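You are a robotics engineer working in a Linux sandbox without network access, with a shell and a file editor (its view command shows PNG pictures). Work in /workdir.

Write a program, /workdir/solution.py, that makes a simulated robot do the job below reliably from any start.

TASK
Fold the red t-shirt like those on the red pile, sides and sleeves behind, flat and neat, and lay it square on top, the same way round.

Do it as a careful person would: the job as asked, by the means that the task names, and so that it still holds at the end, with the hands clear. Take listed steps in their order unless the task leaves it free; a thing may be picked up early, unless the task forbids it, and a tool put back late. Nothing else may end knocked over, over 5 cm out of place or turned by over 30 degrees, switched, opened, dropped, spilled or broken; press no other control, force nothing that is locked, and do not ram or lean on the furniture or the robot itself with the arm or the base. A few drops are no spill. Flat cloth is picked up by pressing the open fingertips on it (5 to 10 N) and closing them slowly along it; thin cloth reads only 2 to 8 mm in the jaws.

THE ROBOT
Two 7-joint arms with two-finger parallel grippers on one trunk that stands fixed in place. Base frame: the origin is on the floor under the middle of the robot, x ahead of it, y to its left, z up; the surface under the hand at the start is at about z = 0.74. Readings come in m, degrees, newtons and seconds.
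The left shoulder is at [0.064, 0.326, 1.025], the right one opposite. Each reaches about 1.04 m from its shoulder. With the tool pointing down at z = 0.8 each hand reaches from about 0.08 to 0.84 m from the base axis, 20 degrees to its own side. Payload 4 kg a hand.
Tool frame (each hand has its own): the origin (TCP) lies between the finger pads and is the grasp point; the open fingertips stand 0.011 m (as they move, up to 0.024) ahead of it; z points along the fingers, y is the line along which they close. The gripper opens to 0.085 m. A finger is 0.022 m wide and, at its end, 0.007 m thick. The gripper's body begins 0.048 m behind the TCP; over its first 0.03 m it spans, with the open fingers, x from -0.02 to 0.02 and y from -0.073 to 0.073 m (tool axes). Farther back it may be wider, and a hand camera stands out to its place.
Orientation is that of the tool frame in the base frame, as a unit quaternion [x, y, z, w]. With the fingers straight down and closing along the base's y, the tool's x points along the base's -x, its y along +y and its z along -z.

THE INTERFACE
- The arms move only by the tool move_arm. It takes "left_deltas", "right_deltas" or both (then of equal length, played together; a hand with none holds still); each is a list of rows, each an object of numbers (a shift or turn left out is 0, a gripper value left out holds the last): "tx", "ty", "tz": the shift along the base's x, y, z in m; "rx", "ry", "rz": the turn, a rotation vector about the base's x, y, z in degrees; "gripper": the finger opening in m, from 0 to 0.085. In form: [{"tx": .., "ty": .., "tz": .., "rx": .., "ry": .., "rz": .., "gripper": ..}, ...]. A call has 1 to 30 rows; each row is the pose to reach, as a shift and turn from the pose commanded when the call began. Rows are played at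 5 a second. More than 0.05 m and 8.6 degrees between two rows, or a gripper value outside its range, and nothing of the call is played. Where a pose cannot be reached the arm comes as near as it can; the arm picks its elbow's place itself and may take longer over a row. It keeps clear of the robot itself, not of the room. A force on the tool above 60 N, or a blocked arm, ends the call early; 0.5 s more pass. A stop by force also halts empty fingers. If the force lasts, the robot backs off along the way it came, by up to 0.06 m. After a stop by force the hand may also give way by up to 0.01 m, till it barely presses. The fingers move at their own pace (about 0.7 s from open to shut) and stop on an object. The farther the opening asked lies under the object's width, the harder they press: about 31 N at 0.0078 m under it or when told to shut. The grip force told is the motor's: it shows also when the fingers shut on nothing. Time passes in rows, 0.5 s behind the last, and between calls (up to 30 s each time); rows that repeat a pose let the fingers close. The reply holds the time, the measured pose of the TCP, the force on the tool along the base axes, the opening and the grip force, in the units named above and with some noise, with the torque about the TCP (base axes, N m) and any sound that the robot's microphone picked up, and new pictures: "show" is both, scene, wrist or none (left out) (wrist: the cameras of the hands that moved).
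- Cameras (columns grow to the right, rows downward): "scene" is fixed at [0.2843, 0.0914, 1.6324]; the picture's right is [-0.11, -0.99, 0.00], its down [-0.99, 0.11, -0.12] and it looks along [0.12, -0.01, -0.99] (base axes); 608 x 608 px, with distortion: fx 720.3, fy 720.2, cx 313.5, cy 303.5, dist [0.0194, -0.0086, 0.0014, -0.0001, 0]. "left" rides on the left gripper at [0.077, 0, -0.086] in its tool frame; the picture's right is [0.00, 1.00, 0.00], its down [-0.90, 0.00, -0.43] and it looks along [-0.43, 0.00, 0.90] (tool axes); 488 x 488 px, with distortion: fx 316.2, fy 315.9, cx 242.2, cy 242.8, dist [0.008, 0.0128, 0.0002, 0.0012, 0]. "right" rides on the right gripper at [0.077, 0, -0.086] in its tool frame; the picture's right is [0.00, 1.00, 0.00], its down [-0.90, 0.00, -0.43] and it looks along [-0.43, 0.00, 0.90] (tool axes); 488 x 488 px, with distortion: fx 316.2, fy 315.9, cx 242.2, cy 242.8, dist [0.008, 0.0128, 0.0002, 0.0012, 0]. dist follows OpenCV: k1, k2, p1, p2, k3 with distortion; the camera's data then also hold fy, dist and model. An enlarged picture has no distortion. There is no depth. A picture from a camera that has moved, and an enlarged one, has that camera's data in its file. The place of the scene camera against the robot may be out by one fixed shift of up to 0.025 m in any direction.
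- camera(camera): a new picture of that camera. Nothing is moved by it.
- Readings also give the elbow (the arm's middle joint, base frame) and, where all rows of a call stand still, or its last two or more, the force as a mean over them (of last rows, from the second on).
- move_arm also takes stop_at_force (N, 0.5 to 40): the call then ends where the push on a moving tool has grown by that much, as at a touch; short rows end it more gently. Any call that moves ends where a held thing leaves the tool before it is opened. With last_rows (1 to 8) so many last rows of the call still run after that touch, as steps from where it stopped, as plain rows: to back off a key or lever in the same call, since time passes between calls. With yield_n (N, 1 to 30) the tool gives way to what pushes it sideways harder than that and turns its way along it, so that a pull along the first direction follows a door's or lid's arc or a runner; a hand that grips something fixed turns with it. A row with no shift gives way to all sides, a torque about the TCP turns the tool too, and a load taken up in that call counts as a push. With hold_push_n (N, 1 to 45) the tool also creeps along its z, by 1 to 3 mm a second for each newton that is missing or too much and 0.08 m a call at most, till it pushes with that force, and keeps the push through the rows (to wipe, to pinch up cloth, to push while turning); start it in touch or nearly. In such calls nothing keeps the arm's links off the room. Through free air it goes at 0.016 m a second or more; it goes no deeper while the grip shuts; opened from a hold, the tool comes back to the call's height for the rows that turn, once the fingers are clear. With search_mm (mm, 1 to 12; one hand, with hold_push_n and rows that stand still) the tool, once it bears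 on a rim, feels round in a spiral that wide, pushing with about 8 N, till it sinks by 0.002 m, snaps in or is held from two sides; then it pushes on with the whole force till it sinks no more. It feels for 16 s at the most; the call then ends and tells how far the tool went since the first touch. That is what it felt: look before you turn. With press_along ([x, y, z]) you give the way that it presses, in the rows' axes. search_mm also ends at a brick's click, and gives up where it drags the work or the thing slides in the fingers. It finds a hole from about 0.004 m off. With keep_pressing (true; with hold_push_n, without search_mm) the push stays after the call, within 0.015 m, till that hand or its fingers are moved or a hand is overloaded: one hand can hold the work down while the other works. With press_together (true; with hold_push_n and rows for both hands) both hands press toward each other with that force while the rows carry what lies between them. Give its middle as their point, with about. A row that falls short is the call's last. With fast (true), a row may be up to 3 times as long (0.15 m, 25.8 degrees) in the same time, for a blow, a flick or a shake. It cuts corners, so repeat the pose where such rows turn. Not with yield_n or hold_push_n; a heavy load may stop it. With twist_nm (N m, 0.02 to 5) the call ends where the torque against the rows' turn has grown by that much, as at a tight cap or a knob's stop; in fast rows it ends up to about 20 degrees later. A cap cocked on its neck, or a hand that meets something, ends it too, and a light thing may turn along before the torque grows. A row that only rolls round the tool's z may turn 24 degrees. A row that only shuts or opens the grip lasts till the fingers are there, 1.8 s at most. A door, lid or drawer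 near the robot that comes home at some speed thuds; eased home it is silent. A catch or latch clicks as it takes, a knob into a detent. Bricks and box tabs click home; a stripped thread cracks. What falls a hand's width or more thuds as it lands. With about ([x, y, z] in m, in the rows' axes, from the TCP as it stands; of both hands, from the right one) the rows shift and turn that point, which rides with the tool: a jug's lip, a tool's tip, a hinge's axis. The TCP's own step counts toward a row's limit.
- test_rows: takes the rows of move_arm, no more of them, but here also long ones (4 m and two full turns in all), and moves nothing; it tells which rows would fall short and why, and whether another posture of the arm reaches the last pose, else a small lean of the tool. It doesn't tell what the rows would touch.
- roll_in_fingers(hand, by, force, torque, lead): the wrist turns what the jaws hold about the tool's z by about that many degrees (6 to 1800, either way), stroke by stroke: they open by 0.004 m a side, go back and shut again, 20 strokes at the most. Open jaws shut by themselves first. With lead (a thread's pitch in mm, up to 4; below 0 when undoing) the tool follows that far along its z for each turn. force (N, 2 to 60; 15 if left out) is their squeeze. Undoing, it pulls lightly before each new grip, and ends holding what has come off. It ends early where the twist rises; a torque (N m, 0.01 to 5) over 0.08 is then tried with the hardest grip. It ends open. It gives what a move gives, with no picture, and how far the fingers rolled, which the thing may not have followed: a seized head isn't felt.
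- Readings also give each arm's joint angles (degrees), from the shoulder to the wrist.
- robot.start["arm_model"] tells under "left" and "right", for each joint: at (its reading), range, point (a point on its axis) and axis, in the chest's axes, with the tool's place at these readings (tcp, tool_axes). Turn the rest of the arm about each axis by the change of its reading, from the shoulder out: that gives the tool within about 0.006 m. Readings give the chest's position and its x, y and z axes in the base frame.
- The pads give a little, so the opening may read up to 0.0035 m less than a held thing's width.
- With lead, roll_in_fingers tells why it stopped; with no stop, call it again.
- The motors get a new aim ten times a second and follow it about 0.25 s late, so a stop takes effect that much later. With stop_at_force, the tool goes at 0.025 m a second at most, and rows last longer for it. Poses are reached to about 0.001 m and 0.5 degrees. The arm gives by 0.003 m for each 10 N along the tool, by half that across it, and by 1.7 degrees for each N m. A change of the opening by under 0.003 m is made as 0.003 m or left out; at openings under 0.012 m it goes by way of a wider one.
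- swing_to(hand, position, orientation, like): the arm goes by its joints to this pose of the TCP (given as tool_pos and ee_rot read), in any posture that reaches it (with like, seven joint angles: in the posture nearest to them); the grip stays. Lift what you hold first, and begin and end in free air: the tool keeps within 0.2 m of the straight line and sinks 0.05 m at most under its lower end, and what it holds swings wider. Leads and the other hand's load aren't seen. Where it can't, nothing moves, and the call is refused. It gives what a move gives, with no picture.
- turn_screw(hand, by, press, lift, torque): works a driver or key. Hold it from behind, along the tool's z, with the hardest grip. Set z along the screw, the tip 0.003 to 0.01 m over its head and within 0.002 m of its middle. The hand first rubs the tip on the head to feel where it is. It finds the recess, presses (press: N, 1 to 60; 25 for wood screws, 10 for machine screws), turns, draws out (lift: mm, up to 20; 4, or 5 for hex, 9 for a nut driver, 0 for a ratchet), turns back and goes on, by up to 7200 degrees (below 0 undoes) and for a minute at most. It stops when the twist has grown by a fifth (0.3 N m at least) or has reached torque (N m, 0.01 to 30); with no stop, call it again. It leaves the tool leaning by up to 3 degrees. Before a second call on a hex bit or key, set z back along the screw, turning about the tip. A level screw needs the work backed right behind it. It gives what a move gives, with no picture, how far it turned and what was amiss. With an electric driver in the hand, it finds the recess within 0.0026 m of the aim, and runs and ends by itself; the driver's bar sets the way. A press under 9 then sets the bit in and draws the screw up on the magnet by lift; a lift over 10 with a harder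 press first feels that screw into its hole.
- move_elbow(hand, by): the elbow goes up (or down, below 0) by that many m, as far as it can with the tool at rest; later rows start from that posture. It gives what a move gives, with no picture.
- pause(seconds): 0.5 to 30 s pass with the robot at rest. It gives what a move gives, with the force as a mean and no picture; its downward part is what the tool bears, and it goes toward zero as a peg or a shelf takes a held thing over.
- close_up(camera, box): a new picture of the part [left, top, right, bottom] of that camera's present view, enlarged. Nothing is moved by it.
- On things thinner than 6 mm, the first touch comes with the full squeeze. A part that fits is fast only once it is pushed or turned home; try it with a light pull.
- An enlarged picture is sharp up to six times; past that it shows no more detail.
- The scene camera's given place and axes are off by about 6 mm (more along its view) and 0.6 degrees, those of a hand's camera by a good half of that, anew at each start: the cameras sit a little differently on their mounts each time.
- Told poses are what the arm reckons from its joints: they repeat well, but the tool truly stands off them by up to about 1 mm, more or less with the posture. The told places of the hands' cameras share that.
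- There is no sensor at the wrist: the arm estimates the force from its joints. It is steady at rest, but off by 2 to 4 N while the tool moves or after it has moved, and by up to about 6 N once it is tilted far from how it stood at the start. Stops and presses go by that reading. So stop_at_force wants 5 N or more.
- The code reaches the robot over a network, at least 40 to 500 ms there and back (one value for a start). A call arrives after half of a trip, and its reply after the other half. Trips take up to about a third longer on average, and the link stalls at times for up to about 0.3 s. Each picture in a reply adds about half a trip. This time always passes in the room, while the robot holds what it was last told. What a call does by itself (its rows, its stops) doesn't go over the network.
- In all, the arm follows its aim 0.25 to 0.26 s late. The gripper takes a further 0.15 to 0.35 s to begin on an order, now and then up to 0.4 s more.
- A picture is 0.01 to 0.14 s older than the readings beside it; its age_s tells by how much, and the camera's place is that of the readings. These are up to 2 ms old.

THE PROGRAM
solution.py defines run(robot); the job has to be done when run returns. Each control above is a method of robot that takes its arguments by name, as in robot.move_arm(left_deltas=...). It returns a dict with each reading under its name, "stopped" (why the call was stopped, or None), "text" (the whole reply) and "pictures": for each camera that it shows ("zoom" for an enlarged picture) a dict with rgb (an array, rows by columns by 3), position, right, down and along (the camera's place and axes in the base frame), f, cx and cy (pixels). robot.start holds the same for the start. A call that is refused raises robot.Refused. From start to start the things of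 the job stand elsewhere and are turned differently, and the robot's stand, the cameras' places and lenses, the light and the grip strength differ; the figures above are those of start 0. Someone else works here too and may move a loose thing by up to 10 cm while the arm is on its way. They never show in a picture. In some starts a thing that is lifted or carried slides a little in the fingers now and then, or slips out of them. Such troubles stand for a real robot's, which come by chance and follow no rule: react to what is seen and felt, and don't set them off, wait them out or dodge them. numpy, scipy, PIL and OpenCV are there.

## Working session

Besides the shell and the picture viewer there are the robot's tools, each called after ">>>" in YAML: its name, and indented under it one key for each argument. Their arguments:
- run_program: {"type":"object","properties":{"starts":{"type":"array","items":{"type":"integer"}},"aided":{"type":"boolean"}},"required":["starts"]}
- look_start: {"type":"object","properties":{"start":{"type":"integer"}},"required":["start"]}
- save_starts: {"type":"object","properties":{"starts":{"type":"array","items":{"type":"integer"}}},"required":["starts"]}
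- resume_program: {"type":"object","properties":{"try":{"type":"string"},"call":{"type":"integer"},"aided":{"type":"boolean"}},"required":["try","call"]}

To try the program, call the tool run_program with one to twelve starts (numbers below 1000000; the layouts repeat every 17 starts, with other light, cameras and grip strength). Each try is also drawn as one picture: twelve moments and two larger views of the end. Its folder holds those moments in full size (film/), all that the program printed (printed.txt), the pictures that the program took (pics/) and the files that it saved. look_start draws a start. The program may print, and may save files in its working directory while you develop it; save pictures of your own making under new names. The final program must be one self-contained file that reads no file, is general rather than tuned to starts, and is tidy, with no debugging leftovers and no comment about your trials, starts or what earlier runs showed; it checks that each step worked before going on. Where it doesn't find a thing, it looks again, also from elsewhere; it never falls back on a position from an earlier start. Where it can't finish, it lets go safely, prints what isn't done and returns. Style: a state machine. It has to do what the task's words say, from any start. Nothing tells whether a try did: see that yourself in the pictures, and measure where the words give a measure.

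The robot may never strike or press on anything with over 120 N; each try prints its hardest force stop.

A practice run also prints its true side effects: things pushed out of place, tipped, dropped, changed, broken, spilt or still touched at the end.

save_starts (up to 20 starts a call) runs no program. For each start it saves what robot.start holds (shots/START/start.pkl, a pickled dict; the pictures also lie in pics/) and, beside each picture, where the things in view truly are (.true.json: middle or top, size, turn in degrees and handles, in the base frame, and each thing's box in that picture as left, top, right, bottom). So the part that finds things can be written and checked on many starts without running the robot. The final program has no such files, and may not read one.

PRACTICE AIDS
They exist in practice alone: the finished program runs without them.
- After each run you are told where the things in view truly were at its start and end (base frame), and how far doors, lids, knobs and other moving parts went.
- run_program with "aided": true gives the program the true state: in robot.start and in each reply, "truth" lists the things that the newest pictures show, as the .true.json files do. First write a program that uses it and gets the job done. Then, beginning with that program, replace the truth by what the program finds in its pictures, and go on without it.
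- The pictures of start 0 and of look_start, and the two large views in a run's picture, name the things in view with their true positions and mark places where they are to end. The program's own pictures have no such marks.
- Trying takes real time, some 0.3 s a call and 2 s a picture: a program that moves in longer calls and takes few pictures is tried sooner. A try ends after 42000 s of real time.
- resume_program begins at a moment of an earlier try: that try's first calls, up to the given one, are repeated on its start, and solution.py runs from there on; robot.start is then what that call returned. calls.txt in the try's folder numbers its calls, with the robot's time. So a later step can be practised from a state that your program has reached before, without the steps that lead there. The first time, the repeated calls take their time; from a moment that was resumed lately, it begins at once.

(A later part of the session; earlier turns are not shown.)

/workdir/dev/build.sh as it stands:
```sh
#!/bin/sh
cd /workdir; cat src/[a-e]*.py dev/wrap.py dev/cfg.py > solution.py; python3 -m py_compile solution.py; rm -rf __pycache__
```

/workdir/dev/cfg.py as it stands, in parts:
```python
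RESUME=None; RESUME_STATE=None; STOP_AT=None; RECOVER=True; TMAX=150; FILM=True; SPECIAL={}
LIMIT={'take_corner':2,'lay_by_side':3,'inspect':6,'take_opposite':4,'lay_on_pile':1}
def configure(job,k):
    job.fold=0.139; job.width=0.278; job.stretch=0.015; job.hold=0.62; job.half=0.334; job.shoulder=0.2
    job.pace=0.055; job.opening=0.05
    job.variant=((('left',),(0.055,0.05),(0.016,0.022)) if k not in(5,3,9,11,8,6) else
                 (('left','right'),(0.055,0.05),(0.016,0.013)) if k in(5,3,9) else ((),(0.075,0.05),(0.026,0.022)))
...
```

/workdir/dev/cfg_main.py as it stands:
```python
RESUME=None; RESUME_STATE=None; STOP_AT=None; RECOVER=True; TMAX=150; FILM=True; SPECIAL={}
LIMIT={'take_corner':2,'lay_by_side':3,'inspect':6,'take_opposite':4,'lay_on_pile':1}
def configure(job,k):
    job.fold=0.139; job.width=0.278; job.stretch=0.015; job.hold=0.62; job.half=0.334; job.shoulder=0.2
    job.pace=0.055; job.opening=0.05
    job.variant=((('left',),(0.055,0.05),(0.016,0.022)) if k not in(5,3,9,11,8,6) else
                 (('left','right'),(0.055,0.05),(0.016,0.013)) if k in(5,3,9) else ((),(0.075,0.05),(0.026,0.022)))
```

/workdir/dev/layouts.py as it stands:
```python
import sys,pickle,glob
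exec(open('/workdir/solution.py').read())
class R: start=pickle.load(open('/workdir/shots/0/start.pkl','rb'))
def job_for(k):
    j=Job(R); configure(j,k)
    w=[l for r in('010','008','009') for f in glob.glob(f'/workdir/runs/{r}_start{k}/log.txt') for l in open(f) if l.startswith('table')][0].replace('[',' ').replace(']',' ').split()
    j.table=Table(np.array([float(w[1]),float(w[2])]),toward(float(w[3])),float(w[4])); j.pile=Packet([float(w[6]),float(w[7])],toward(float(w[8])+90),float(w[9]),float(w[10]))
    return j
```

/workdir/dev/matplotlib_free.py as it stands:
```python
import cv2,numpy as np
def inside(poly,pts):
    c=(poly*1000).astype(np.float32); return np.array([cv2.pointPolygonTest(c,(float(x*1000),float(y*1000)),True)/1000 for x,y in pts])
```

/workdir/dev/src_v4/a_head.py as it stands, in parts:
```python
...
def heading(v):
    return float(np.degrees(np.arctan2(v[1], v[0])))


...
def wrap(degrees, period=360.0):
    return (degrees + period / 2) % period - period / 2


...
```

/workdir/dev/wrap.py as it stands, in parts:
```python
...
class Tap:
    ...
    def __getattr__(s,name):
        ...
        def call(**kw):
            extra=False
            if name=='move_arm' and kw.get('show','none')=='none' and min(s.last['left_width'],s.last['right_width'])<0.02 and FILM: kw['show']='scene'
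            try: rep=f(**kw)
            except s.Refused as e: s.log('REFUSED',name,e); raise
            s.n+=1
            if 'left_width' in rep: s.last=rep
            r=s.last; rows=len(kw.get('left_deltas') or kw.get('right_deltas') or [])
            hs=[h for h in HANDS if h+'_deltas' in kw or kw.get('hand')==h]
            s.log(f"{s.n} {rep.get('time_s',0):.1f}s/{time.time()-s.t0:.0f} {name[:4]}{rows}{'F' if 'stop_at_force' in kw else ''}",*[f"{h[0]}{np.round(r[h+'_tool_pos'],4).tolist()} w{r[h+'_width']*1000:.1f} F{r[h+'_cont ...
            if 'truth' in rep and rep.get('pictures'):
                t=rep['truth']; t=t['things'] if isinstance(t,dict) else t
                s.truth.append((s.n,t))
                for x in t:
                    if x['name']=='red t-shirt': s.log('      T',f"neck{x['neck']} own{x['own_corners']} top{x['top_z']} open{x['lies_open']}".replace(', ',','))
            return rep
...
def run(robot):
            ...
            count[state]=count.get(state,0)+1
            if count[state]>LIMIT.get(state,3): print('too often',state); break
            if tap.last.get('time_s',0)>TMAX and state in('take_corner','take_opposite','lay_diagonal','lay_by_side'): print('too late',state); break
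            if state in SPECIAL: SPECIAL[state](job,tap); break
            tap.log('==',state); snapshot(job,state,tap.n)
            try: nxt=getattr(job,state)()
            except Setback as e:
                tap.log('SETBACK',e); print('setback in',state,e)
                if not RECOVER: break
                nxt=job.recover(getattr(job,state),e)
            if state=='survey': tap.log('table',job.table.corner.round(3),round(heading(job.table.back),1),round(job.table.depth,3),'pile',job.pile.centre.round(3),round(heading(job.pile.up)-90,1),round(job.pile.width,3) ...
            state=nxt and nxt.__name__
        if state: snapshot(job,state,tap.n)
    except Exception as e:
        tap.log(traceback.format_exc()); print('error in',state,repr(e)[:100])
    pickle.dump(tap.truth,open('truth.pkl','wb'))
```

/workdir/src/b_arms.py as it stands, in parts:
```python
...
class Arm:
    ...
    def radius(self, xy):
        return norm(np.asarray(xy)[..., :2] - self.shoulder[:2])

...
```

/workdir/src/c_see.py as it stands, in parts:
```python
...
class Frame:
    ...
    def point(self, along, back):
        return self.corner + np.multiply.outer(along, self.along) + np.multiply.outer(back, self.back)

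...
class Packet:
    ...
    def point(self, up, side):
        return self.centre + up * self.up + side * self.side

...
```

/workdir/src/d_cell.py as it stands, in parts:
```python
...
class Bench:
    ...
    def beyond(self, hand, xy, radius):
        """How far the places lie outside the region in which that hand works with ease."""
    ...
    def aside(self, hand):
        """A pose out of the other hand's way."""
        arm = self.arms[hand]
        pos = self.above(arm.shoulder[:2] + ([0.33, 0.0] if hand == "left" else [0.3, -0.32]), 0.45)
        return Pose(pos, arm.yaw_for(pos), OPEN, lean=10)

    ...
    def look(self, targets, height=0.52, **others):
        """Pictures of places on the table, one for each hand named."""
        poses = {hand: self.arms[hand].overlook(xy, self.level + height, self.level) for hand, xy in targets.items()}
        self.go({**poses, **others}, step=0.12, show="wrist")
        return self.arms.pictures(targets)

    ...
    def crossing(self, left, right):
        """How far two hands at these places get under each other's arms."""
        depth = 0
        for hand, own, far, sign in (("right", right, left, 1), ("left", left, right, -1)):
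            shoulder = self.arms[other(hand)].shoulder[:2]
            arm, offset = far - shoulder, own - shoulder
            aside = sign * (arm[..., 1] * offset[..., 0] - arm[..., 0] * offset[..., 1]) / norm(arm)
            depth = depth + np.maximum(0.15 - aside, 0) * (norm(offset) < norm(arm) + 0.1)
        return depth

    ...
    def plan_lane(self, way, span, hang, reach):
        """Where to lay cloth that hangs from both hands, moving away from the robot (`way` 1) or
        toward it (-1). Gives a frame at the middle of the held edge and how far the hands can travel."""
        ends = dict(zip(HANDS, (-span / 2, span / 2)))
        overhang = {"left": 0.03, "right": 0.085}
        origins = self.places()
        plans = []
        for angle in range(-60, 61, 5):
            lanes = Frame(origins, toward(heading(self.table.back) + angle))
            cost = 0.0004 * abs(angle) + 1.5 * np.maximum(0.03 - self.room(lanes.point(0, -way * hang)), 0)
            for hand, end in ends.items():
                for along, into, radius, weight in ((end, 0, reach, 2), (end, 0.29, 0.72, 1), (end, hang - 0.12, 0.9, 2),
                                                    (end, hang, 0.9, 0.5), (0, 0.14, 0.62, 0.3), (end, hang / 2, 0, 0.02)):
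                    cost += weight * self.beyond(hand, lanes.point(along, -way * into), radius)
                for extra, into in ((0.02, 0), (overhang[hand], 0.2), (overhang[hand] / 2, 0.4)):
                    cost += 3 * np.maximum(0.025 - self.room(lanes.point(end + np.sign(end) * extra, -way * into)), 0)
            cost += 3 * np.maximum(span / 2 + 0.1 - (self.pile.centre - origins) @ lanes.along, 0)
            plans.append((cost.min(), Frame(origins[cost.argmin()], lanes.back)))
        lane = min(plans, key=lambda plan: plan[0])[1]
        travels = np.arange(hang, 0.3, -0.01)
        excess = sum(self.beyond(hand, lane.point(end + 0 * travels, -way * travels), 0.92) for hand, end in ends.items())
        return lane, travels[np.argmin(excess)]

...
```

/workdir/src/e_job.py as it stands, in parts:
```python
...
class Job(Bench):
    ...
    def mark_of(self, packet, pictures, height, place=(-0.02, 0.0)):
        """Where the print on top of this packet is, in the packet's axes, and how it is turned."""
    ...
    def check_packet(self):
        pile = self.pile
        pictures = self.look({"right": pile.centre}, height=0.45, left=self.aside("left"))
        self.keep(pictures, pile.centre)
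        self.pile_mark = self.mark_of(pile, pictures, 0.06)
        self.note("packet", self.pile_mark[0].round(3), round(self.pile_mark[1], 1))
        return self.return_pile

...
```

```bash
cd /workdir; python3 - <<'EOF'
import re
p='src/d_cell.py'; s=open(p).read()
s=s.replace('([0.33, 0.0] if hand == "left" else [0.3, -0.32])','([0.42, 0.08] if hand == "left" else [0.3, -0.32])')
s=s.replace('np.maximum(0.15 - aside, 0)','np.maximum(0.12 - aside, 0)')
s=s.replace('''(end, hang, 0.9, 0.5), (0, 0.14, 0.62, 0.3), (end, hang / 2, 0, 0.02)):''','''(end, hang, 0.9, 0.5), (end, hang / 2, 0, 0.02)):''')
s=s.replace('''            cost += 3 * np.maximum(span / 2 + 0.1 - (self.pile.centre''','''            if span < 0.65:
                far, near = (lanes.point(0, -way * into) for into in (-0.01, 0.45)[::int(way)])
                cost += 2 * (self.beyond("left", far, 0.84) + self.beyond("right", near, 0.8) + self.crossing(far, near))
            cost += 3 * np.maximum(span / 2 + 0.1 - (self.pile.centre''')
open(p,'w').write(s)
p='src/e_job.py'; s=open(p).read()
s=s.replace('''        self.pile_mark = self.mark_of(pile, pictures, 0.06)
        self.note("packet", self.pile_mark[0].round(3), round(self.pile_mark[1], 1))
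''','''        for xy in (pile.point(0.1, -0.1), pile.point(-0.1, 0.05)):
            self.look({"right": xy}, height=0.3)
        self.pile_mark = self.mark_of(pile, pictures, 0.06)
        self.note("packet", self.pile_mark[0].round(3), round(self.pile_mark[1], 1))
''')
open(p,'w').write(s)
p='dev/wrap.py'; s=open(p).read()
s=s.replace("kw['show']='scene'","kw['show']='both'")
s=s.replace("if not RECOVER: break","if not RECOVER or (state in LATE and not isinstance(e,Missed)): break")
open(p,'w').write(s)
p='dev/cfg_main.py'; s=open(p).read()
s=s.replace("TMAX=150;","TMAX=118; LATE=('fetch_pile','take_side_line','lay_on_pile','check_packet','return_pile');")
s=s.replace("k not in(5,3,9,11,8,6)","k not in(5,3,9,11,8,13)")
open(p,'w').write(s)
EOF
cp dev/cfg_main.py dev/cfg.py; sh dev/build.sh; python3 - <<'EOF'
exec(open('/workdir/dev/layouts.py').read())
for k in range(17):
    try: j=job_for(k)
    except Exception as e: print(k,'none'); continue
    for way in(1,-1):
        l,t=j.plan_lane(way,0.62,0.6,0.85); far,near=(l.point(0,-way*i) for i in(-0.01,0.45)[::way])
        print(k,way,l.corner.round(2),round(heading(l.back)),round(t,2),'far r',j.arms['left'].radius(far).round(2),'cross',j.crossing(far,near).round(2),'rR',j.arms['right'].radius(l.point(0.31,0)).round(2),'rL',j.arms['left'].radius(l.point(-0.31,0)).round(2),end=' | ')
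    print()
EOF
```

```text
0 1 [0.85 0.18] 5 0.51 far r 0.82 cross 0.0 rR 0.84 rL 0.78 | 0 -1 [0.3  0.17] 0 0.58 far r 0.71 cross 0.01 rR 0.3 rL 0.28 | 
1 1 [0.85 0.38] 10 0.53 far r 0.81 cross 0.07 rR 0.94 rL 0.82 | 1 -1 [0.39 0.29] 0 0.53 far r 0.78 cross 0.1 rR 0.45 rL 0.42 | 
2 1 [ 0.83 -0.1 ] 15 0.49 far r 0.89 cross 0.0 rR 0.85 rL 0.7 | 2 -1 [ 0.32 -0.13] 0 0.6 far r 0.84 cross 0.0 rR 0.28 rL 0.3 | 
3 1 [0.85 0.17] 4 0.51 far r 0.82 cross 0.0 rR 0.84 rL 0.78 | 3 -1 [0.28 0.18] 0 0.6 far r 0.69 cross 0.02 rR 0.3 rL 0.28 | 
4 1 [ 0.8  -0.04] 16 0.46 far r 0.84 cross 0.0 rR 0.82 rL 0.66 | 4 -1 [ 0.31 -0.17] 6 0.54 far r 0.83 cross 0.0 rR 0.31 rL 0.29 | 
5 1 [0.84 0.28] 5 0.54 far r 0.79 cross 0.05 rR 0.86 rL 0.8 | 5 -1 [0.33 0.22] 10 0.5 far r 0.72 cross 0.02 rR 0.4 rL 0.29 | 
6 1 [0.88 0.23] 0 0.6 far r 0.83 cross 0.06 rR 0.85 rL 0.84 | 6 -1 [0.38 0.2 ] 10 0.49 far r 0.77 cross 0.01 rR 0.44 rL 0.32 | 
7 1 [0.88 0.21] 5 0.55 far r 0.84 cross 0.01 rR 0.88 rL 0.82 | 7 -1 [0.31 0.21] 5 0.59 far r 0.7 cross 0.02 rR 0.36 rL 0.29 | 
8 1 [0.88 0.18] 0 0.59 far r 0.85 cross 0.04 rR 0.85 rL 0.84 | 8 -1 [0.33 0.16] 5 0.57 far r 0.73 cross 0.0 rR 0.35 rL 0.28 | 
9 1 [0.88 0.1 ] 0 0.55 far r 0.86 cross 0.0 rR 0.83 rL 0.83 | 9 -1 [0.31 0.14] 0 0.6 far r 0.73 cross 0.0 rR 0.3 rL 0.28 | 
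10 1 [0.9  0.07] 0 0.56 far r 0.89 cross 0.0 rR 0.84 rL 0.84 | 10 -1 [0.39 0.01] 0 0.59 far r 0.84 cross 0.0 rR 0.33 rL 0.33 | 
11 1 [0.87 0.26] 0 0.59 far r 0.82 cross 0.08 rR 0.86 rL 0.85 | 11 -1 [0.3  0.28] 5 0.56 far r 0.69 cross 0.07 rR 0.4 rL 0.33 | 
12 1 [0.87 0.12] 0 0.54 far r 0.85 cross 0.0 rR 0.82 rL 0.81 | 12 -1 [0.33 0.12] 0 0.55 far r 0.75 cross 0.0 rR 0.3 rL 0.29 | 
13 1 [0.85 0.04] 4 0.48 far r 0.85 cross 0.0 rR 0.82 rL 0.76 | 13 -1 [0.34 0.03] 0 0.53 far r 0.79 cross 0.0 rR 0.28 rL 0.28 | 
14 1 [0.87 0.12] 0 0.54 far r 0.85 cross 0.0 rR 0.82 rL 0.82 | 14 -1 [0.33 0.09] 0 0.6 far r 0.76 cross 0.0 rR 0.29 rL 0.28 | 
15 1 [ 0.88 -0.34] 0 0.6 far r 1.06 cross 0.0 rR 0.88 rL 0.89 | 15 -1 [ 0.42 -0.32] 0 0.48 far r 1.04 cross 0.0 rR 0.47 rL 0.5 | 
16 1 [0.9  0.14] 0 0.58 far r 0.87 cross 0.02 rR 0.85 rL 0.84 | 16 -1 [0.39 0.14] 0 0.58 far r 0.8 cross 0.01 rR 0.36 rL 0.35 | 
```

```bash
cd /workdir; FLAT=1 OMP_NUM_THREADS=1 python3 dev/fake.py 5 4 13; grep -E 'Error|Trace' /tmp/fake_start{5,4,13}/log.txt; cp -r src dev/src_v5; cp solution.py dev/solution_014.py
```

```text
setback in check_packet the print is not in view
5 done 71
setback in fetch_pile the print is not in view
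4 done 56
setback in fetch_pile the print is not in view
13 done 52
```

>>> run_program:
  starts: [5,3,9,11,8,13,0,12,14,4,2,22]
  aided: true

```text
start 5: the program ran to its end; ended at 189 s after 56 calls; force stops 0; side effects: none; picture: runs/014_start5/film.png
truly, at the start (base frame, m): red t-shirt middle [0.486, 0.143, 0.781], its own corners (two of the hem, then the upper outer ends) [[0.352, 0.193, 0.742], [0.487, 0.162, 0.741], [0.397, 0.07, 0.743], [0.421, 0.225, 0.741]], the middle of its top edge [0.626, 0.127, 0.749], 13% lying open; folded red t-shirt middle [0.488, -0.279, 0.769], turned -97.0 degrees; folded red t-shirt middle [0.491, -0.291, 0.749], turned -100.0 degrees
truly, at the end (base frame, m): red t-shirt middle [0.432, -0.284, 0.794], its own corners (two of the hem, then the upper outer ends) [[0.329, -0.29, 0.782], [0.414, -0.201, 0.781], [0.549, -0.294, 0.78], [0.525, -0.289, 0.791]], the middle of its top edge [0.649, -0.287, 0.781], 33% lying open; folded red t-shirt middle [0.488, -0.279, 0.769], turned -97.0 degrees

start 3: the program ran to its end; ended at 121 s after 36 calls; force stops 0; side effects: st tee is still touched; picture: runs/014_start3/film.png
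truly, at the start (base frame, m): red t-shirt middle [0.41, 0.039, 0.781], its own corners (two of the hem, then the upper outer ends) [[0.268, 0.024, 0.742], [0.403, 0.056, 0.741], [0.363, -0.066, 0.743], [0.315, 0.083, 0.741]], the middle of its top edge [0.543, 0.087, 0.749], 13% lying open; folded red t-shirt middle [0.536, -0.39, 0.769], turned -96.0 degrees; folded red t-shirt middle [0.54, -0.403, 0.749], turned -99.0 degrees
truly, at the end (base frame, m): red t-shirt middle [0.646, 0.094, 0.744], its own corners (two of the hem, then the upper outer ends) [[0.842, 0.481, 0.745], [0.437, 0.417, 0.754], [0.358, -0.129, 0.747], [0.761, -0.056, 0.741]], the middle of its top edge [0.685, -0.207, 0.742], 86% lying open; folded red t-shirt middle [0.536, -0.39, 0.769], turned -96.0 degrees; folded red t-shirt middle [0.54, -0.403, 0.749], turned -99.0 degrees
too late lay_by_side

start 9: the program ran to its end; ended at 218 s after 59 calls; force stops 0; side effects: none; picture: runs/014_start9/film.png
truly, at the start (base frame, m): red t-shirt middle [0.499, -0.104, 0.781], its own corners (two of the hem, then the upper outer ends) [[0.355, -0.098, 0.742], [0.493, -0.086, 0.741], [0.436, -0.201, 0.743], [0.411, -0.046, 0.741]], the middle of its top edge [0.637, -0.076, 0.749], 13% lying open
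truly, at the end (base frame, m): red t-shirt middle [0.501, -0.535, 0.791], its own corners (two of the hem, then the upper outer ends) [[0.615, -0.454, 0.782], [0.583, -0.566, 0.787], [0.586, -0.555, 0.78], [0.538, -0.508, 0.789]], the middle of its top edge [0.679, -0.529, 0.781], 32% lying open; folded red t-shirt middle [0.52, -0.528, 0.769], turned -96.0 degrees; folded red t-shirt middle [0.523, -0.536, 0.749], turned -99.0 degrees

start 11: the program ran to its end; ended at 185 s after 56 calls; force stops 0; side effects: none; picture: runs/014_start11/film.png
truly, at the start (base frame, m): red t-shirt middle [0.451, 0.17, 0.781], its own corners (two of the hem, then the upper outer ends) [[0.335, 0.254, 0.742], [0.457, 0.188, 0.741], [0.346, 0.123, 0.743], [0.409, 0.267, 0.741]], the middle of its top edge [0.583, 0.119, 0.749], 13% lying open; folded red t-shirt middle [0.488, -0.253, 0.769], turned -106.0 degrees; folded red t-shirt middle [0.488, -0.254, 0.749], turned -108.0 degrees
truly, at the end (base frame, m): red t-shirt middle [0.479, -0.247, 0.794], its own corners (two of the hem, then the upper outer ends) [[0.6, -0.242, 0.781], [0.577, -0.302, 0.786], [0.562, -0.244, 0.78], [0.521, -0.301, 0.8]], the middle of its top edge [0.668, -0.266, 0.781], 30% lying open; folded red t-shirt middle [0.488, -0.253, 0.769], turned -106.0 degrees; folded red t-shirt middle [0.488, -0.254, 0.749], turned -108.0 degrees

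start 8: the program ran to its end; ended at 215 s after 59 calls; force stops 0; side effects: none; picture: runs/014_start8/film.png
truly, at the start (base frame, m): red t-shirt middle [0.546, 0.017, 0.781], its own corners (two of the hem, then the upper outer ends) [[0.439, 0.112, 0.742], [0.554, 0.034, 0.741], [0.436, -0.02, 0.743], [0.514, 0.117, 0.741]], the middle of its top edge [0.671, -0.049, 0.749], 13% lying open; folded red t-shirt middle [0.584, -0.385, 0.769], turned -92.0 degrees; folded red t-shirt middle [0.589, -0.396, 0.749], turned -94.0 degrees
truly, at the end (base frame, m): red t-shirt middle [0.577, -0.366, 0.792], its own corners (two of the hem, then the upper outer ends) [[0.694, -0.332, 0.781], [0.73, -0.46, 0.781], [0.661, -0.355, 0.78], [0.615, -0.399, 0.79]], the middle of its top edge [0.76, -0.345, 0.781], 30% lying open; folded red t-shirt middle [0.578, -0.377, 0.769], turned -90.0 degrees

start 13: the program ran to its end; ended at 145 s after 45 calls; force stops 0; side effects: st tee is still touched; picture: runs/014_start13/film.png
truly, at the start (base frame, m): red t-shirt middle [0.424, -0.223, 0.781], its own corners (two of the hem, then the upper outer ends) [[0.28, -0.219, 0.742], [0.418, -0.205, 0.741], [0.362, -0.321, 0.743], [0.335, -0.166, 0.741]], the middle of its top edge [0.561, -0.193, 0.749], 13% lying open; folded red t-shirt middle [0.497, -0.558, 0.769], turned -96.0 degrees; folded red t-shirt middle [0.501, -0.572, 0.749], turned -98.0 degrees
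truly, at the end (base frame, m): red t-shirt middle [0.543, -0.037, 0.745], its own corners (two of the hem, then the upper outer ends) [[0.746, 0.303, 0.752], [0.33, 0.331, 0.742], [0.443, -0.211, 0.741], [0.838, -0.232, 0.744]], the middle of its top edge [0.524, -0.345, 0.742], 85% lying open; folded red t-shirt middle [0.497, -0.558, 0.769], turned -96.0 degrees; folded red t-shirt middle [0.501, -0.572, 0.749], turned -98.0 degrees
too late lay_by_side

start 0: the program ran to its end; ended at 194 s after 59 calls; force stops 0; side effects: none; picture: runs/014_start0/film.png
truly, at the start (base frame, m): red t-shirt middle [0.426, 0.16, 0.781], its own corners (two of the hem, then the upper outer ends) [[0.292, 0.21, 0.742], [0.427, 0.179, 0.741], [0.337, 0.086, 0.743], [0.36, 0.242, 0.741]], the middle of its top edge [0.567, 0.145, 0.749], 13% lying open
truly, at the end (base frame, m): red t-shirt middle [0.542, -0.391, 0.794], its own corners (two of the hem, then the upper outer ends) [[0.656, -0.303, 0.781], [0.646, -0.42, 0.785], [0.666, -0.395, 0.78], [0.578, -0.407, 0.799]], the middle of its top edge [0.707, -0.353, 0.781], 30% lying open; folded red t-shirt middle [0.551, -0.382, 0.769], turned -89.0 degrees; folded red t-shirt middle [0.556, -0.387, 0.749], turned -91.0 degrees

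start 12: the program ran to its end; ended at 161 s after 46 calls; force stops 0; side effects: st pile was pushed out of place; picture: runs/014_start12/film.png
truly, at the start (base frame, m): red t-shirt middle [0.391, -0.118, 0.781], its own corners (two of the hem, then the upper outer ends) [[0.248, -0.122, 0.742], [0.384, -0.1, 0.741], [0.336, -0.22, 0.743], [0.299, -0.067, 0.741]], the middle of its top edge [0.526, -0.08, 0.749], 13% lying open; folded red t-shirt middle [0.487, -0.45, 0.769], turned -80.0 degrees; folded red t-shirt middle [0.491, -0.449, 0.749], turned -83.0 degrees
truly, at the end (base frame, m): red t-shirt middle [0.566, 0.008, 0.748], its own corners (two of the hem, then the upper outer ends) [[0.447, 0.263, 0.752], [0.83, 0.01, 0.742], [0.795, -0.131, 0.741], [0.397, 0.209, 0.742]], the middle of its top edge [0.671, 0.15, 0.742], 48% lying open
setback in take_side_line the cloth is not where it was laid

start 14: the program ran to its end; ended at 210 s after 58 calls; force stops 0; side effects: none; picture: runs/014_start14/film.png
truly, at the start (base frame, m): red t-shirt middle [0.59, -0.126, 0.781], its own corners (two of the hem, then the upper outer ends) [[0.447, -0.117, 0.742], [0.586, -0.108, 0.741], [0.526, -0.222, 0.743], [0.504, -0.066, 0.741]], the middle of its top edge [0.729, -0.101, 0.749], 13% lying open
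truly, at the end (base frame, m): red t-shirt middle [0.563, -0.485, 0.793], its own corners (two of the hem, then the upper outer ends) [[0.647, -0.384, 0.783], [0.659, -0.462, 0.79], [0.679, -0.462, 0.78], [0.605, -0.453, 0.789]], the middle of its top edge [0.714, -0.396, 0.781], 32% lying open; folded red t-shirt middle [0.575, -0.48, 0.769], turned -71.0 degrees; folded red t-shirt middle [0.578, -0.481, 0.749], turned -73.0 degrees

start 4: the program ran to its end; ended at 138 s after 47 calls; force stops 0; side effects: st tee is still touched; picture: runs/014_start4/film.png
truly, at the start (base frame, m): red t-shirt middle [0.413, -0.352, 0.781], its own corners (two of the hem, then the upper outer ends) [[0.275, -0.313, 0.742], [0.412, -0.333, 0.741], [0.33, -0.433, 0.743], [0.34, -0.276, 0.741]], the middle of its top edge [0.554, -0.356, 0.749], 13% lying open; folded red t-shirt middle [0.491, -0.733, 0.769], turned -97.0 degrees; folded red t-shirt middle [0.494, -0.744, 0.749], turned -100.0 degrees
truly, at the end (base frame, m): red t-shirt middle [0.526, -0.211, 0.744], its own corners (two of the hem, then the upper outer ends) [[0.709, 0.144, 0.757], [0.28, 0.133, 0.742], [0.423, -0.395, 0.741], [0.842, -0.363, 0.75]], the middle of its top edge [0.544, -0.52, 0.742], 87% lying open
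too late lay_by_side

start 2: the program ran to its end; ended at 227 s after 62 calls; force stops 0; side effects: none; picture: runs/014_start2/film.png
truly, at the start (base frame, m): red t-shirt middle [0.509, -0.376, 0.781], its own corners (two of the hem, then the upper outer ends) [[0.381, -0.311, 0.742], [0.512, -0.357, 0.741], [0.412, -0.439, 0.743], [0.452, -0.287, 0.741]], the middle of its top edge [0.646, -0.407, 0.749], 13% lying open; folded red t-shirt middle [0.589, -0.77, 0.769], turned -73.0 degrees; folded red t-shirt middle [0.593, -0.776, 0.749], turned -75.0 degrees
truly, at the end (base frame, m): red t-shirt middle [0.494, -0.78, 0.791], its own corners (two of the hem, then the upper outer ends) [[0.418, -0.78, 0.798], [0.4, -0.692, 0.781], [0.658, -0.779, 0.78], [0.613, -0.74, 0.794]], the middle of its top edge [0.71, -0.755, 0.781], 35% lying open; folded red t-shirt middle [0.562, -0.775, 0.769], turned -88.0 degrees; folded red t-shirt middle [0.569, -0.757, 0.749], turned -88.0 degrees

start 22: the program ran to its end; ended at 135 s after 36 calls; force stops 0; side effects: st tee is still touched; picture: runs/014_start22/film.png
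truly, at the start (base frame, m): red t-shirt middle [0.486, 0.143, 0.781], its own corners (two of the hem, then the upper outer ends) [[0.352, 0.193, 0.742], [0.487, 0.162, 0.741], [0.397, 0.07, 0.743], [0.421, 0.225, 0.741]], the middle of its top edge [0.626, 0.127, 0.749], 13% lying open; folded red t-shirt middle [0.488, -0.279, 0.769], turned -97.0 degrees; folded red t-shirt middle [0.491, -0.291, 0.749], turned -100.0 degrees
truly, at the end (base frame, m): red t-shirt middle [0.635, 0.193, 0.744], its own corners (two of the hem, then the upper outer ends) [[0.83, 0.579, 0.742], [0.409, 0.506, 0.752], [0.335, -0.024, 0.741], [0.783, 0.032, 0.741]], the middle of its top edge [0.664, -0.109, 0.742], 88% lying open; folded red t-shirt middle [0.488, -0.279, 0.769], turned -97.0 degrees; folded red t-shirt middle [0.491, -0.291, 0.749], turned -100.0 degrees
too late lay_by_side
```

```bash
cd /workdir; for k in 5 3 9 11 8 13 0 12 14 4 2 22; do echo "--- $k"; grep -E '^==|sides|half|SETB|packet|pile' runs/014_start$k/log.txt | grep -v '^table' | tr '\n' ' ' | sed 's/==/\n  /g; s/  */ /g' | cut -c1-330; echo; done; ls runs/014_start11 runs/014_start11/pics | head -150 | tr '\n' ' '
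```

```text
--- 5

 survey 
 take_corner 
 take_opposite 
 lay_diagonal 
 inspect sides [(6.9, False, -42, 48), (16.4, False, -62, 28), (31.8, False, -22, -112)] print 0.0047 area 0.207 
 lay_by_side 
 inspect sides [(6.0, True, -82, -172), (9.3, True, -82, 8), (13.0, True, -102, -12)] print 0.0068 area 0.31 half line [-0.003 0.023] [0.458 0.461] half plan 0.011 
 fold_in_half 
 fetch_pile half 31 0.004 0.0009 [ 0.369 -0.018] [0.321 0.343 0.371 0.362 0.333 0.3 ] [0.23 0.235] pile [ 0.485 -0.28 ] -97.2 
 take_side_line half 31 0.004 0.0007 [ 0.369 -0.019] [0.324 0.342 0.371 0.36 0.329 0.302] [0.23 0.235] 
 lay_on_pile 
 check_packet packet [-0.022 0.008] 8.7 
 return_pile 

--- 3

 survey 
 take_corner 
 take_opposite 
 lay_diagonal 
 inspect sides [(7.7, False, -45, 45), (16.7, False, -67, 23), (33.2, False, -46, -136)] print 0.0025 area 0.202 
 lay_by_side 
 inspect sides [(6.4, False, -81, -171), (9.0, False, -80, 10), (13.6, False, -101, -11)] print 0.0064 area 0.309 

--- 9

 survey 
 take_corner 
 take_opposite 
 lay_diagonal 
 inspect sides [(7.5, False, -55, 35), (16.8, False, -82, 8), (17.6, False, -77, 13)] print 0.0035 area 0.189 
 lay_by_side 
 inspect sides [(5.6, True, -85, -175), (9.5, True, -85, 5), (12.5, True, -105, -15)] print 0.0068 area 0.314 half line [-0.002 0.015] [0.455 0.462] half plan 0.003 
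 fold_in_half 
 fetch_pile half 25 0.003 0.0009 [ 0.361 -0.004] [0.301 0.323 0.353 0.364 0.33 0.302] [0.218 0.239] pile [ 0.52 -0.54] -97.5 pile [ 0.5 -0.348] -94.9 
 take_side_line half 25 0.003 0.001 [ 0.362 -0.005] [0.301 0.324 0.354 0.366 0.331 0.301] [0.217 0.24 ] 
 lay_on_pile 
 check_packet packet [-0.028 -0.004] 2.4 
 return_pile pile [ 0.518 -0.527] -97.0 

--- 11

 survey 
 take_corner 
 take_opposite 
 lay_diagonal 
 inspect sides [(7.4, False, -56, 34), (16.9, False, -82, 8), (32.7, False, -36, -126)] print 0.0032 area 0.191 
 lay_by_side 
 inspect sides [(5.4, True, -87, -177), (7.8, True, -87, 3), (12.5, True, -107, -17)] print 0.0063 area 0.317 half line [-0.009 0.019] [0.467 0.459] half plan 0.027 
 fold_in_half 
 fetch_pile half 26 0.002 0.0009 [ 0.363 -0.01 ] [0.308 0.332 0.362 0.36 0.328 0.296] [0.23 0.235] pile [ 0.489 -0.258] -105.4 
 take_side_line half 25 0.002 0.001 [ 0.362 -0.01 ] [0.308 0.33 0.36 0.36 0.327 0.298] [0.229 0.235] 
 lay_on_pile 
 check_packet packet [-0.022 0.027] -0.6 
 return_pile 

--- 8

 survey 
 take_corner 
 take_opposite 
 lay_diagonal 
 inspect sides [(7.1, False, -48, 42), (16.0, False, -69, 21), (32.2, False, -49, -139)] print 0.0044 area 0.207 
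 lay_by_side 
 inspect sides [(4.9, True, -87, -177), (9.3, True, -87, 3), (13.3, True, -107, -17)] print 0.0068 area 0.313 half line [-0.01 0.01] [0.456 0.447] half plan 0.007 
 fold_in_half 
 fetch_pile half 30 0.003 0.0008 [ 0.362 -0.011] [0.301 0.326 0.359 0.362 0.329 0.301] [0.221 0.237] pile [ 0.584 -0.387] -92.5 pile [ 0.563 -0.305] -89.5 
 take_side_line half 30 0.002 0.0007 [ 0.362 -0.01 ] [0.301 0.326 0.358 0.362 0.329 0.301] [0.222 0.238] 
 lay_on_pile 
 check_packet packet [-0.017 0.031] 4.3 
 return_pile pile [ 0.578 -0.381] -91.3 

--- 13

 survey 
 take_corner 
 take_opposite 
 lay_diagonal 
 inspect sides [(7.3, False, -46, 44), (17.2, False, -68, 22), (32.3, False, -49, -139)] print 0.0045 area 0.203 
 lay_by_side 
 inspect sides [(7.0, False, -81, -171), (9.4, True, -80, 10), (13.8, True, -100, -10)] print 0.0069 area 0.308 
 lay_by_side 
 inspect sides [(5.2, False, -93, -3), (10.9, False, -92, 178), (12.1, False, -73, -163)] print 0.0069 area 0.301 

--- 0

 survey 
 take_corner 
 take_opposite 
 lay_diagonal 
 inspect sides [(6.1, False, -48, 42), (17.2, False, -70, 20), (19.8, False, 59, -31)] print 0.005 area 0.201 
 lay_by_side 
 inspect sides [(7.0, True, -83, -173), (9.4, True, -82, 8), (12.6, True, -102, -12)] print 0.0066 area 0.298 half line [-0.004 0.01 ] [0.442 0.433] half plan 0.003 
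 fold_in_half 
 fetch_pile half 25 0.004 0.0008 [ 0.347 -0.003] [0.315 0.319 0.335 0.352 0.319 0.291] [0.217 0.238] pile [ 0.552 -0.39 ] -91.4 pile [ 0.538 -0.332] -89.0 
 take_side_line half 25 0.004 0.0009 [ 0.346 -0.004] [0.315 0.319 0.334 0.351 0.32 0.292] [0.216 0.237] 
 lay_on_pile 
 check_packet packet [-0.026 0.006] 14.6 
 return_pile pile [ 0.548 -0.39 ] -90.7 

--- 12

 survey 
 take_corner 
 take_opposite 
 lay_diagonal 
 inspect sides [(8.1, False, -54, 36), (16.7, False, -76, 14), (33.2, False, 53, -37)] print 0.0032 area 0.183 
 lay_by_side 
 inspect sides [(5.4, True, -88, -178), (9.2, True, -87, 3), (12.5, True, -107, -17)] print 0.0063 area 0.305 half line [0.011 0.022] [0.458 0.452] half plan 0.008 
 fold_in_half 
 fetch_pile half 56 0.002 0.0006 [ 0.346 -0.013] [0.303 0.315 0.339 0.347 0.313 0.31 ] [0.229 0.235] pile [ 0.488 -0.45 ] -80.8 pile [ 0.478 -0.306] -77.9 
 take_side_line SETBACK the cloth is not where it was laid 

--- 14

 survey 
 take_corner 
 take_opposite 
 lay_diagonal 
 inspect sides [(6.0, False, -46, 44), (15.1, False, -68, 22), (30.3, False, -48, -138)] print 0.005 area 0.213 
 lay_by_side 
 inspect sides [(5.9, True, -84, -174), (9.5, True, -85, 5), (11.4, True, -104, -14)] print 0.0067 area 0.317 half line [-0.007 0.026] [0.471 0.466] half plan 0.01 
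 fold_in_half 
 fetch_pile half 25 0.003 0.0012 [ 0.36 -0.014] [0.31 0.322 0.356 0.359 0.325 0.306] [0.224 0.24 ] pile [ 0.573 -0.491] -70.4 pile [ 0.544 -0.323] -67.9 
 take_side_line half 25 0.003 0.0016 [ 0.36 -0.008] [0.307 0.32 0.356 0.359 0.324 0.308] [0.227 0.237] 
 lay_on_pile 
 check_packet packet [-0.028 0.019] 12.3 
 return_pile pile [ 0.571 -0.479] -72.1 

--- 4

 survey 
 take_corner 
 take_opposite 
 lay_diagonal 
 inspect sides [(8.1, False, -52, 38), (17.5, False, -74, 16), (18.7, False, 79, 169)] print 0.0033 area 0.197 
 lay_by_side 
 inspect sides [(9.6, False, -72, -162), (9.7, True, -71, 19), (13.3, True, -91, -1)] print 0.0066 area 0.289 
 lay_by_side 
 inspect sides [(6.1, False, -84, 6), (12.4, True, -86, -176), (12.5, False, -103, -13)] print 0.0063 area 0.303 

--- 2

 survey 
 take_corner 
 take_opposite 
 lay_diagonal 
 inspect sides [(6.0, False, -49, 41), (15.9, False, -70, 20), (19.8, False, 56, -34)] print 0.0041 area 0.209 
 lay_by_side 
 inspect sides [(8.0, True, -70, -160), (9.7, True, -70, 20), (13.4, True, -88, 2)] print 0.0067 area 0.304 half line [0.001 0.009] [0.447 0.452] half plan 0.042 
 fold_in_half 
 fetch_pile half 93 0.011 0.0005 [ 0.334 -0.013] [0.301 0.304 0.324 0.338 0.305 0.296] [0.206 0.237] pile [ 0.59 -0.771] -73.7 pile [ 0.531 -0.333] -72.2 
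 take_side_line half 97 0.031 0.001 [ 0.324 -0.027] [0.302 0.303 0.324 0.32 0.287 0.273] [0.215 0.286] 
 lay_on_pile 
 check_packet packet [-0.038 0.02 ] 4.8 
 return_pile pile [ 0.562 -0.777] -88.9 

--- 22

 survey 
 take_corner 
 take_opposite 
 lay_diagonal 
 inspect sides [(6.7, False, -49, 41), (17.3, False, -70, 20), (18.7, False, -81, 9)] print 0.0033 area 0.196 
 lay_by_side 
 inspect sides [(5.4, False, -82, -172), (7.9, True, -82, 8), (12.8, False, -62, -152)] print 0.0066 area 0.31 

runs/014_start11: calls.txt film film.png log.txt look_006.pkl look_012.pkl look_013.pkl look_022.pkl look_032.pkl look_041.pkl look_044.pkl look_054.pkl pics printed.txt solution.py state_000_survey.pkl state_005_take_corner.pkl state_009_take_opposite.pkl state_016_lay_diagonal.pkl state_020_inspect.pkl state_026_lay_by_side.pkl state_030_inspect.pkl state_036_fold_in_half.pkl state_039_fetch_pile.pkl state_042_take_side_line.pkl state_049_lay_on_pile.pkl state_053_check_packet.pkl state_056_return_pile.pkl truth.pkl  runs/014_start11/pics: 000_left.json 000_left.png 000_right.json 000_right.png 000_scene.json 000_scene.png 005_left.json 005_left.png 005_right.json 005_right.png 006_left.json 006_left.png 006_right.json 006_right.png 007_left.json 007_left.png 007_right.json 007_right.png 008_left.json 008_left.png 008_right.json 008_right.png 014_left.json 014_left.png 014_scene.json 014_scene.png 015_left.json 015_left.png 015_scene.json 015_scene.png 016_right.json 016_right.png 017_right.json 017_right.png 018_right.json 018_right.png 018_scene.json 018_scene.png 019_right.json 019_right.png 019_scene.json 019_scene.png 020_right.json 020_right.png 020_scene.json 020_scene.png 021_left.json 021_left.png 021_right.json 021_right.png 021_scene.json 021_scene.png 022_left.json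 022_left.png 022_right.json 022_right.png 022_scene.json 022_scene.png 023_left.json 023_left.png 023_right.json 023_right.png 023_scene.json 023_scene.png 024_left.json 024_left.png 024_right.json 024_right.png 024_scene.json 024_scene.png 025_left.json 025_left.png 025_right.json 025_right.png 026_left.json 026_left.png 026_right.json 026_right.png 034_left.json 034_left.png 034_right.json 034_right.png 034_scene.json 034_scene.png 035_left.json 035_left.png 035_right.json 035_right.png 035_scene.json 035_scene.png 036_left.json 036_left.png 036_right.json 036_right.png 036_scene.json 036_scene.png 037_left.json 037_left.png 037_right.json 037_right.png 037_scene.json 037_scene.png 038_left.json 038_left.png 038_right.json 038_right.png 039_left.json 039_left.png 039_right.json 039_right.png 046_left.json 046_left.png 046_right.json 046_right.png 046_scene.json 046_scene.png 047_left.json 047_left.png 
```

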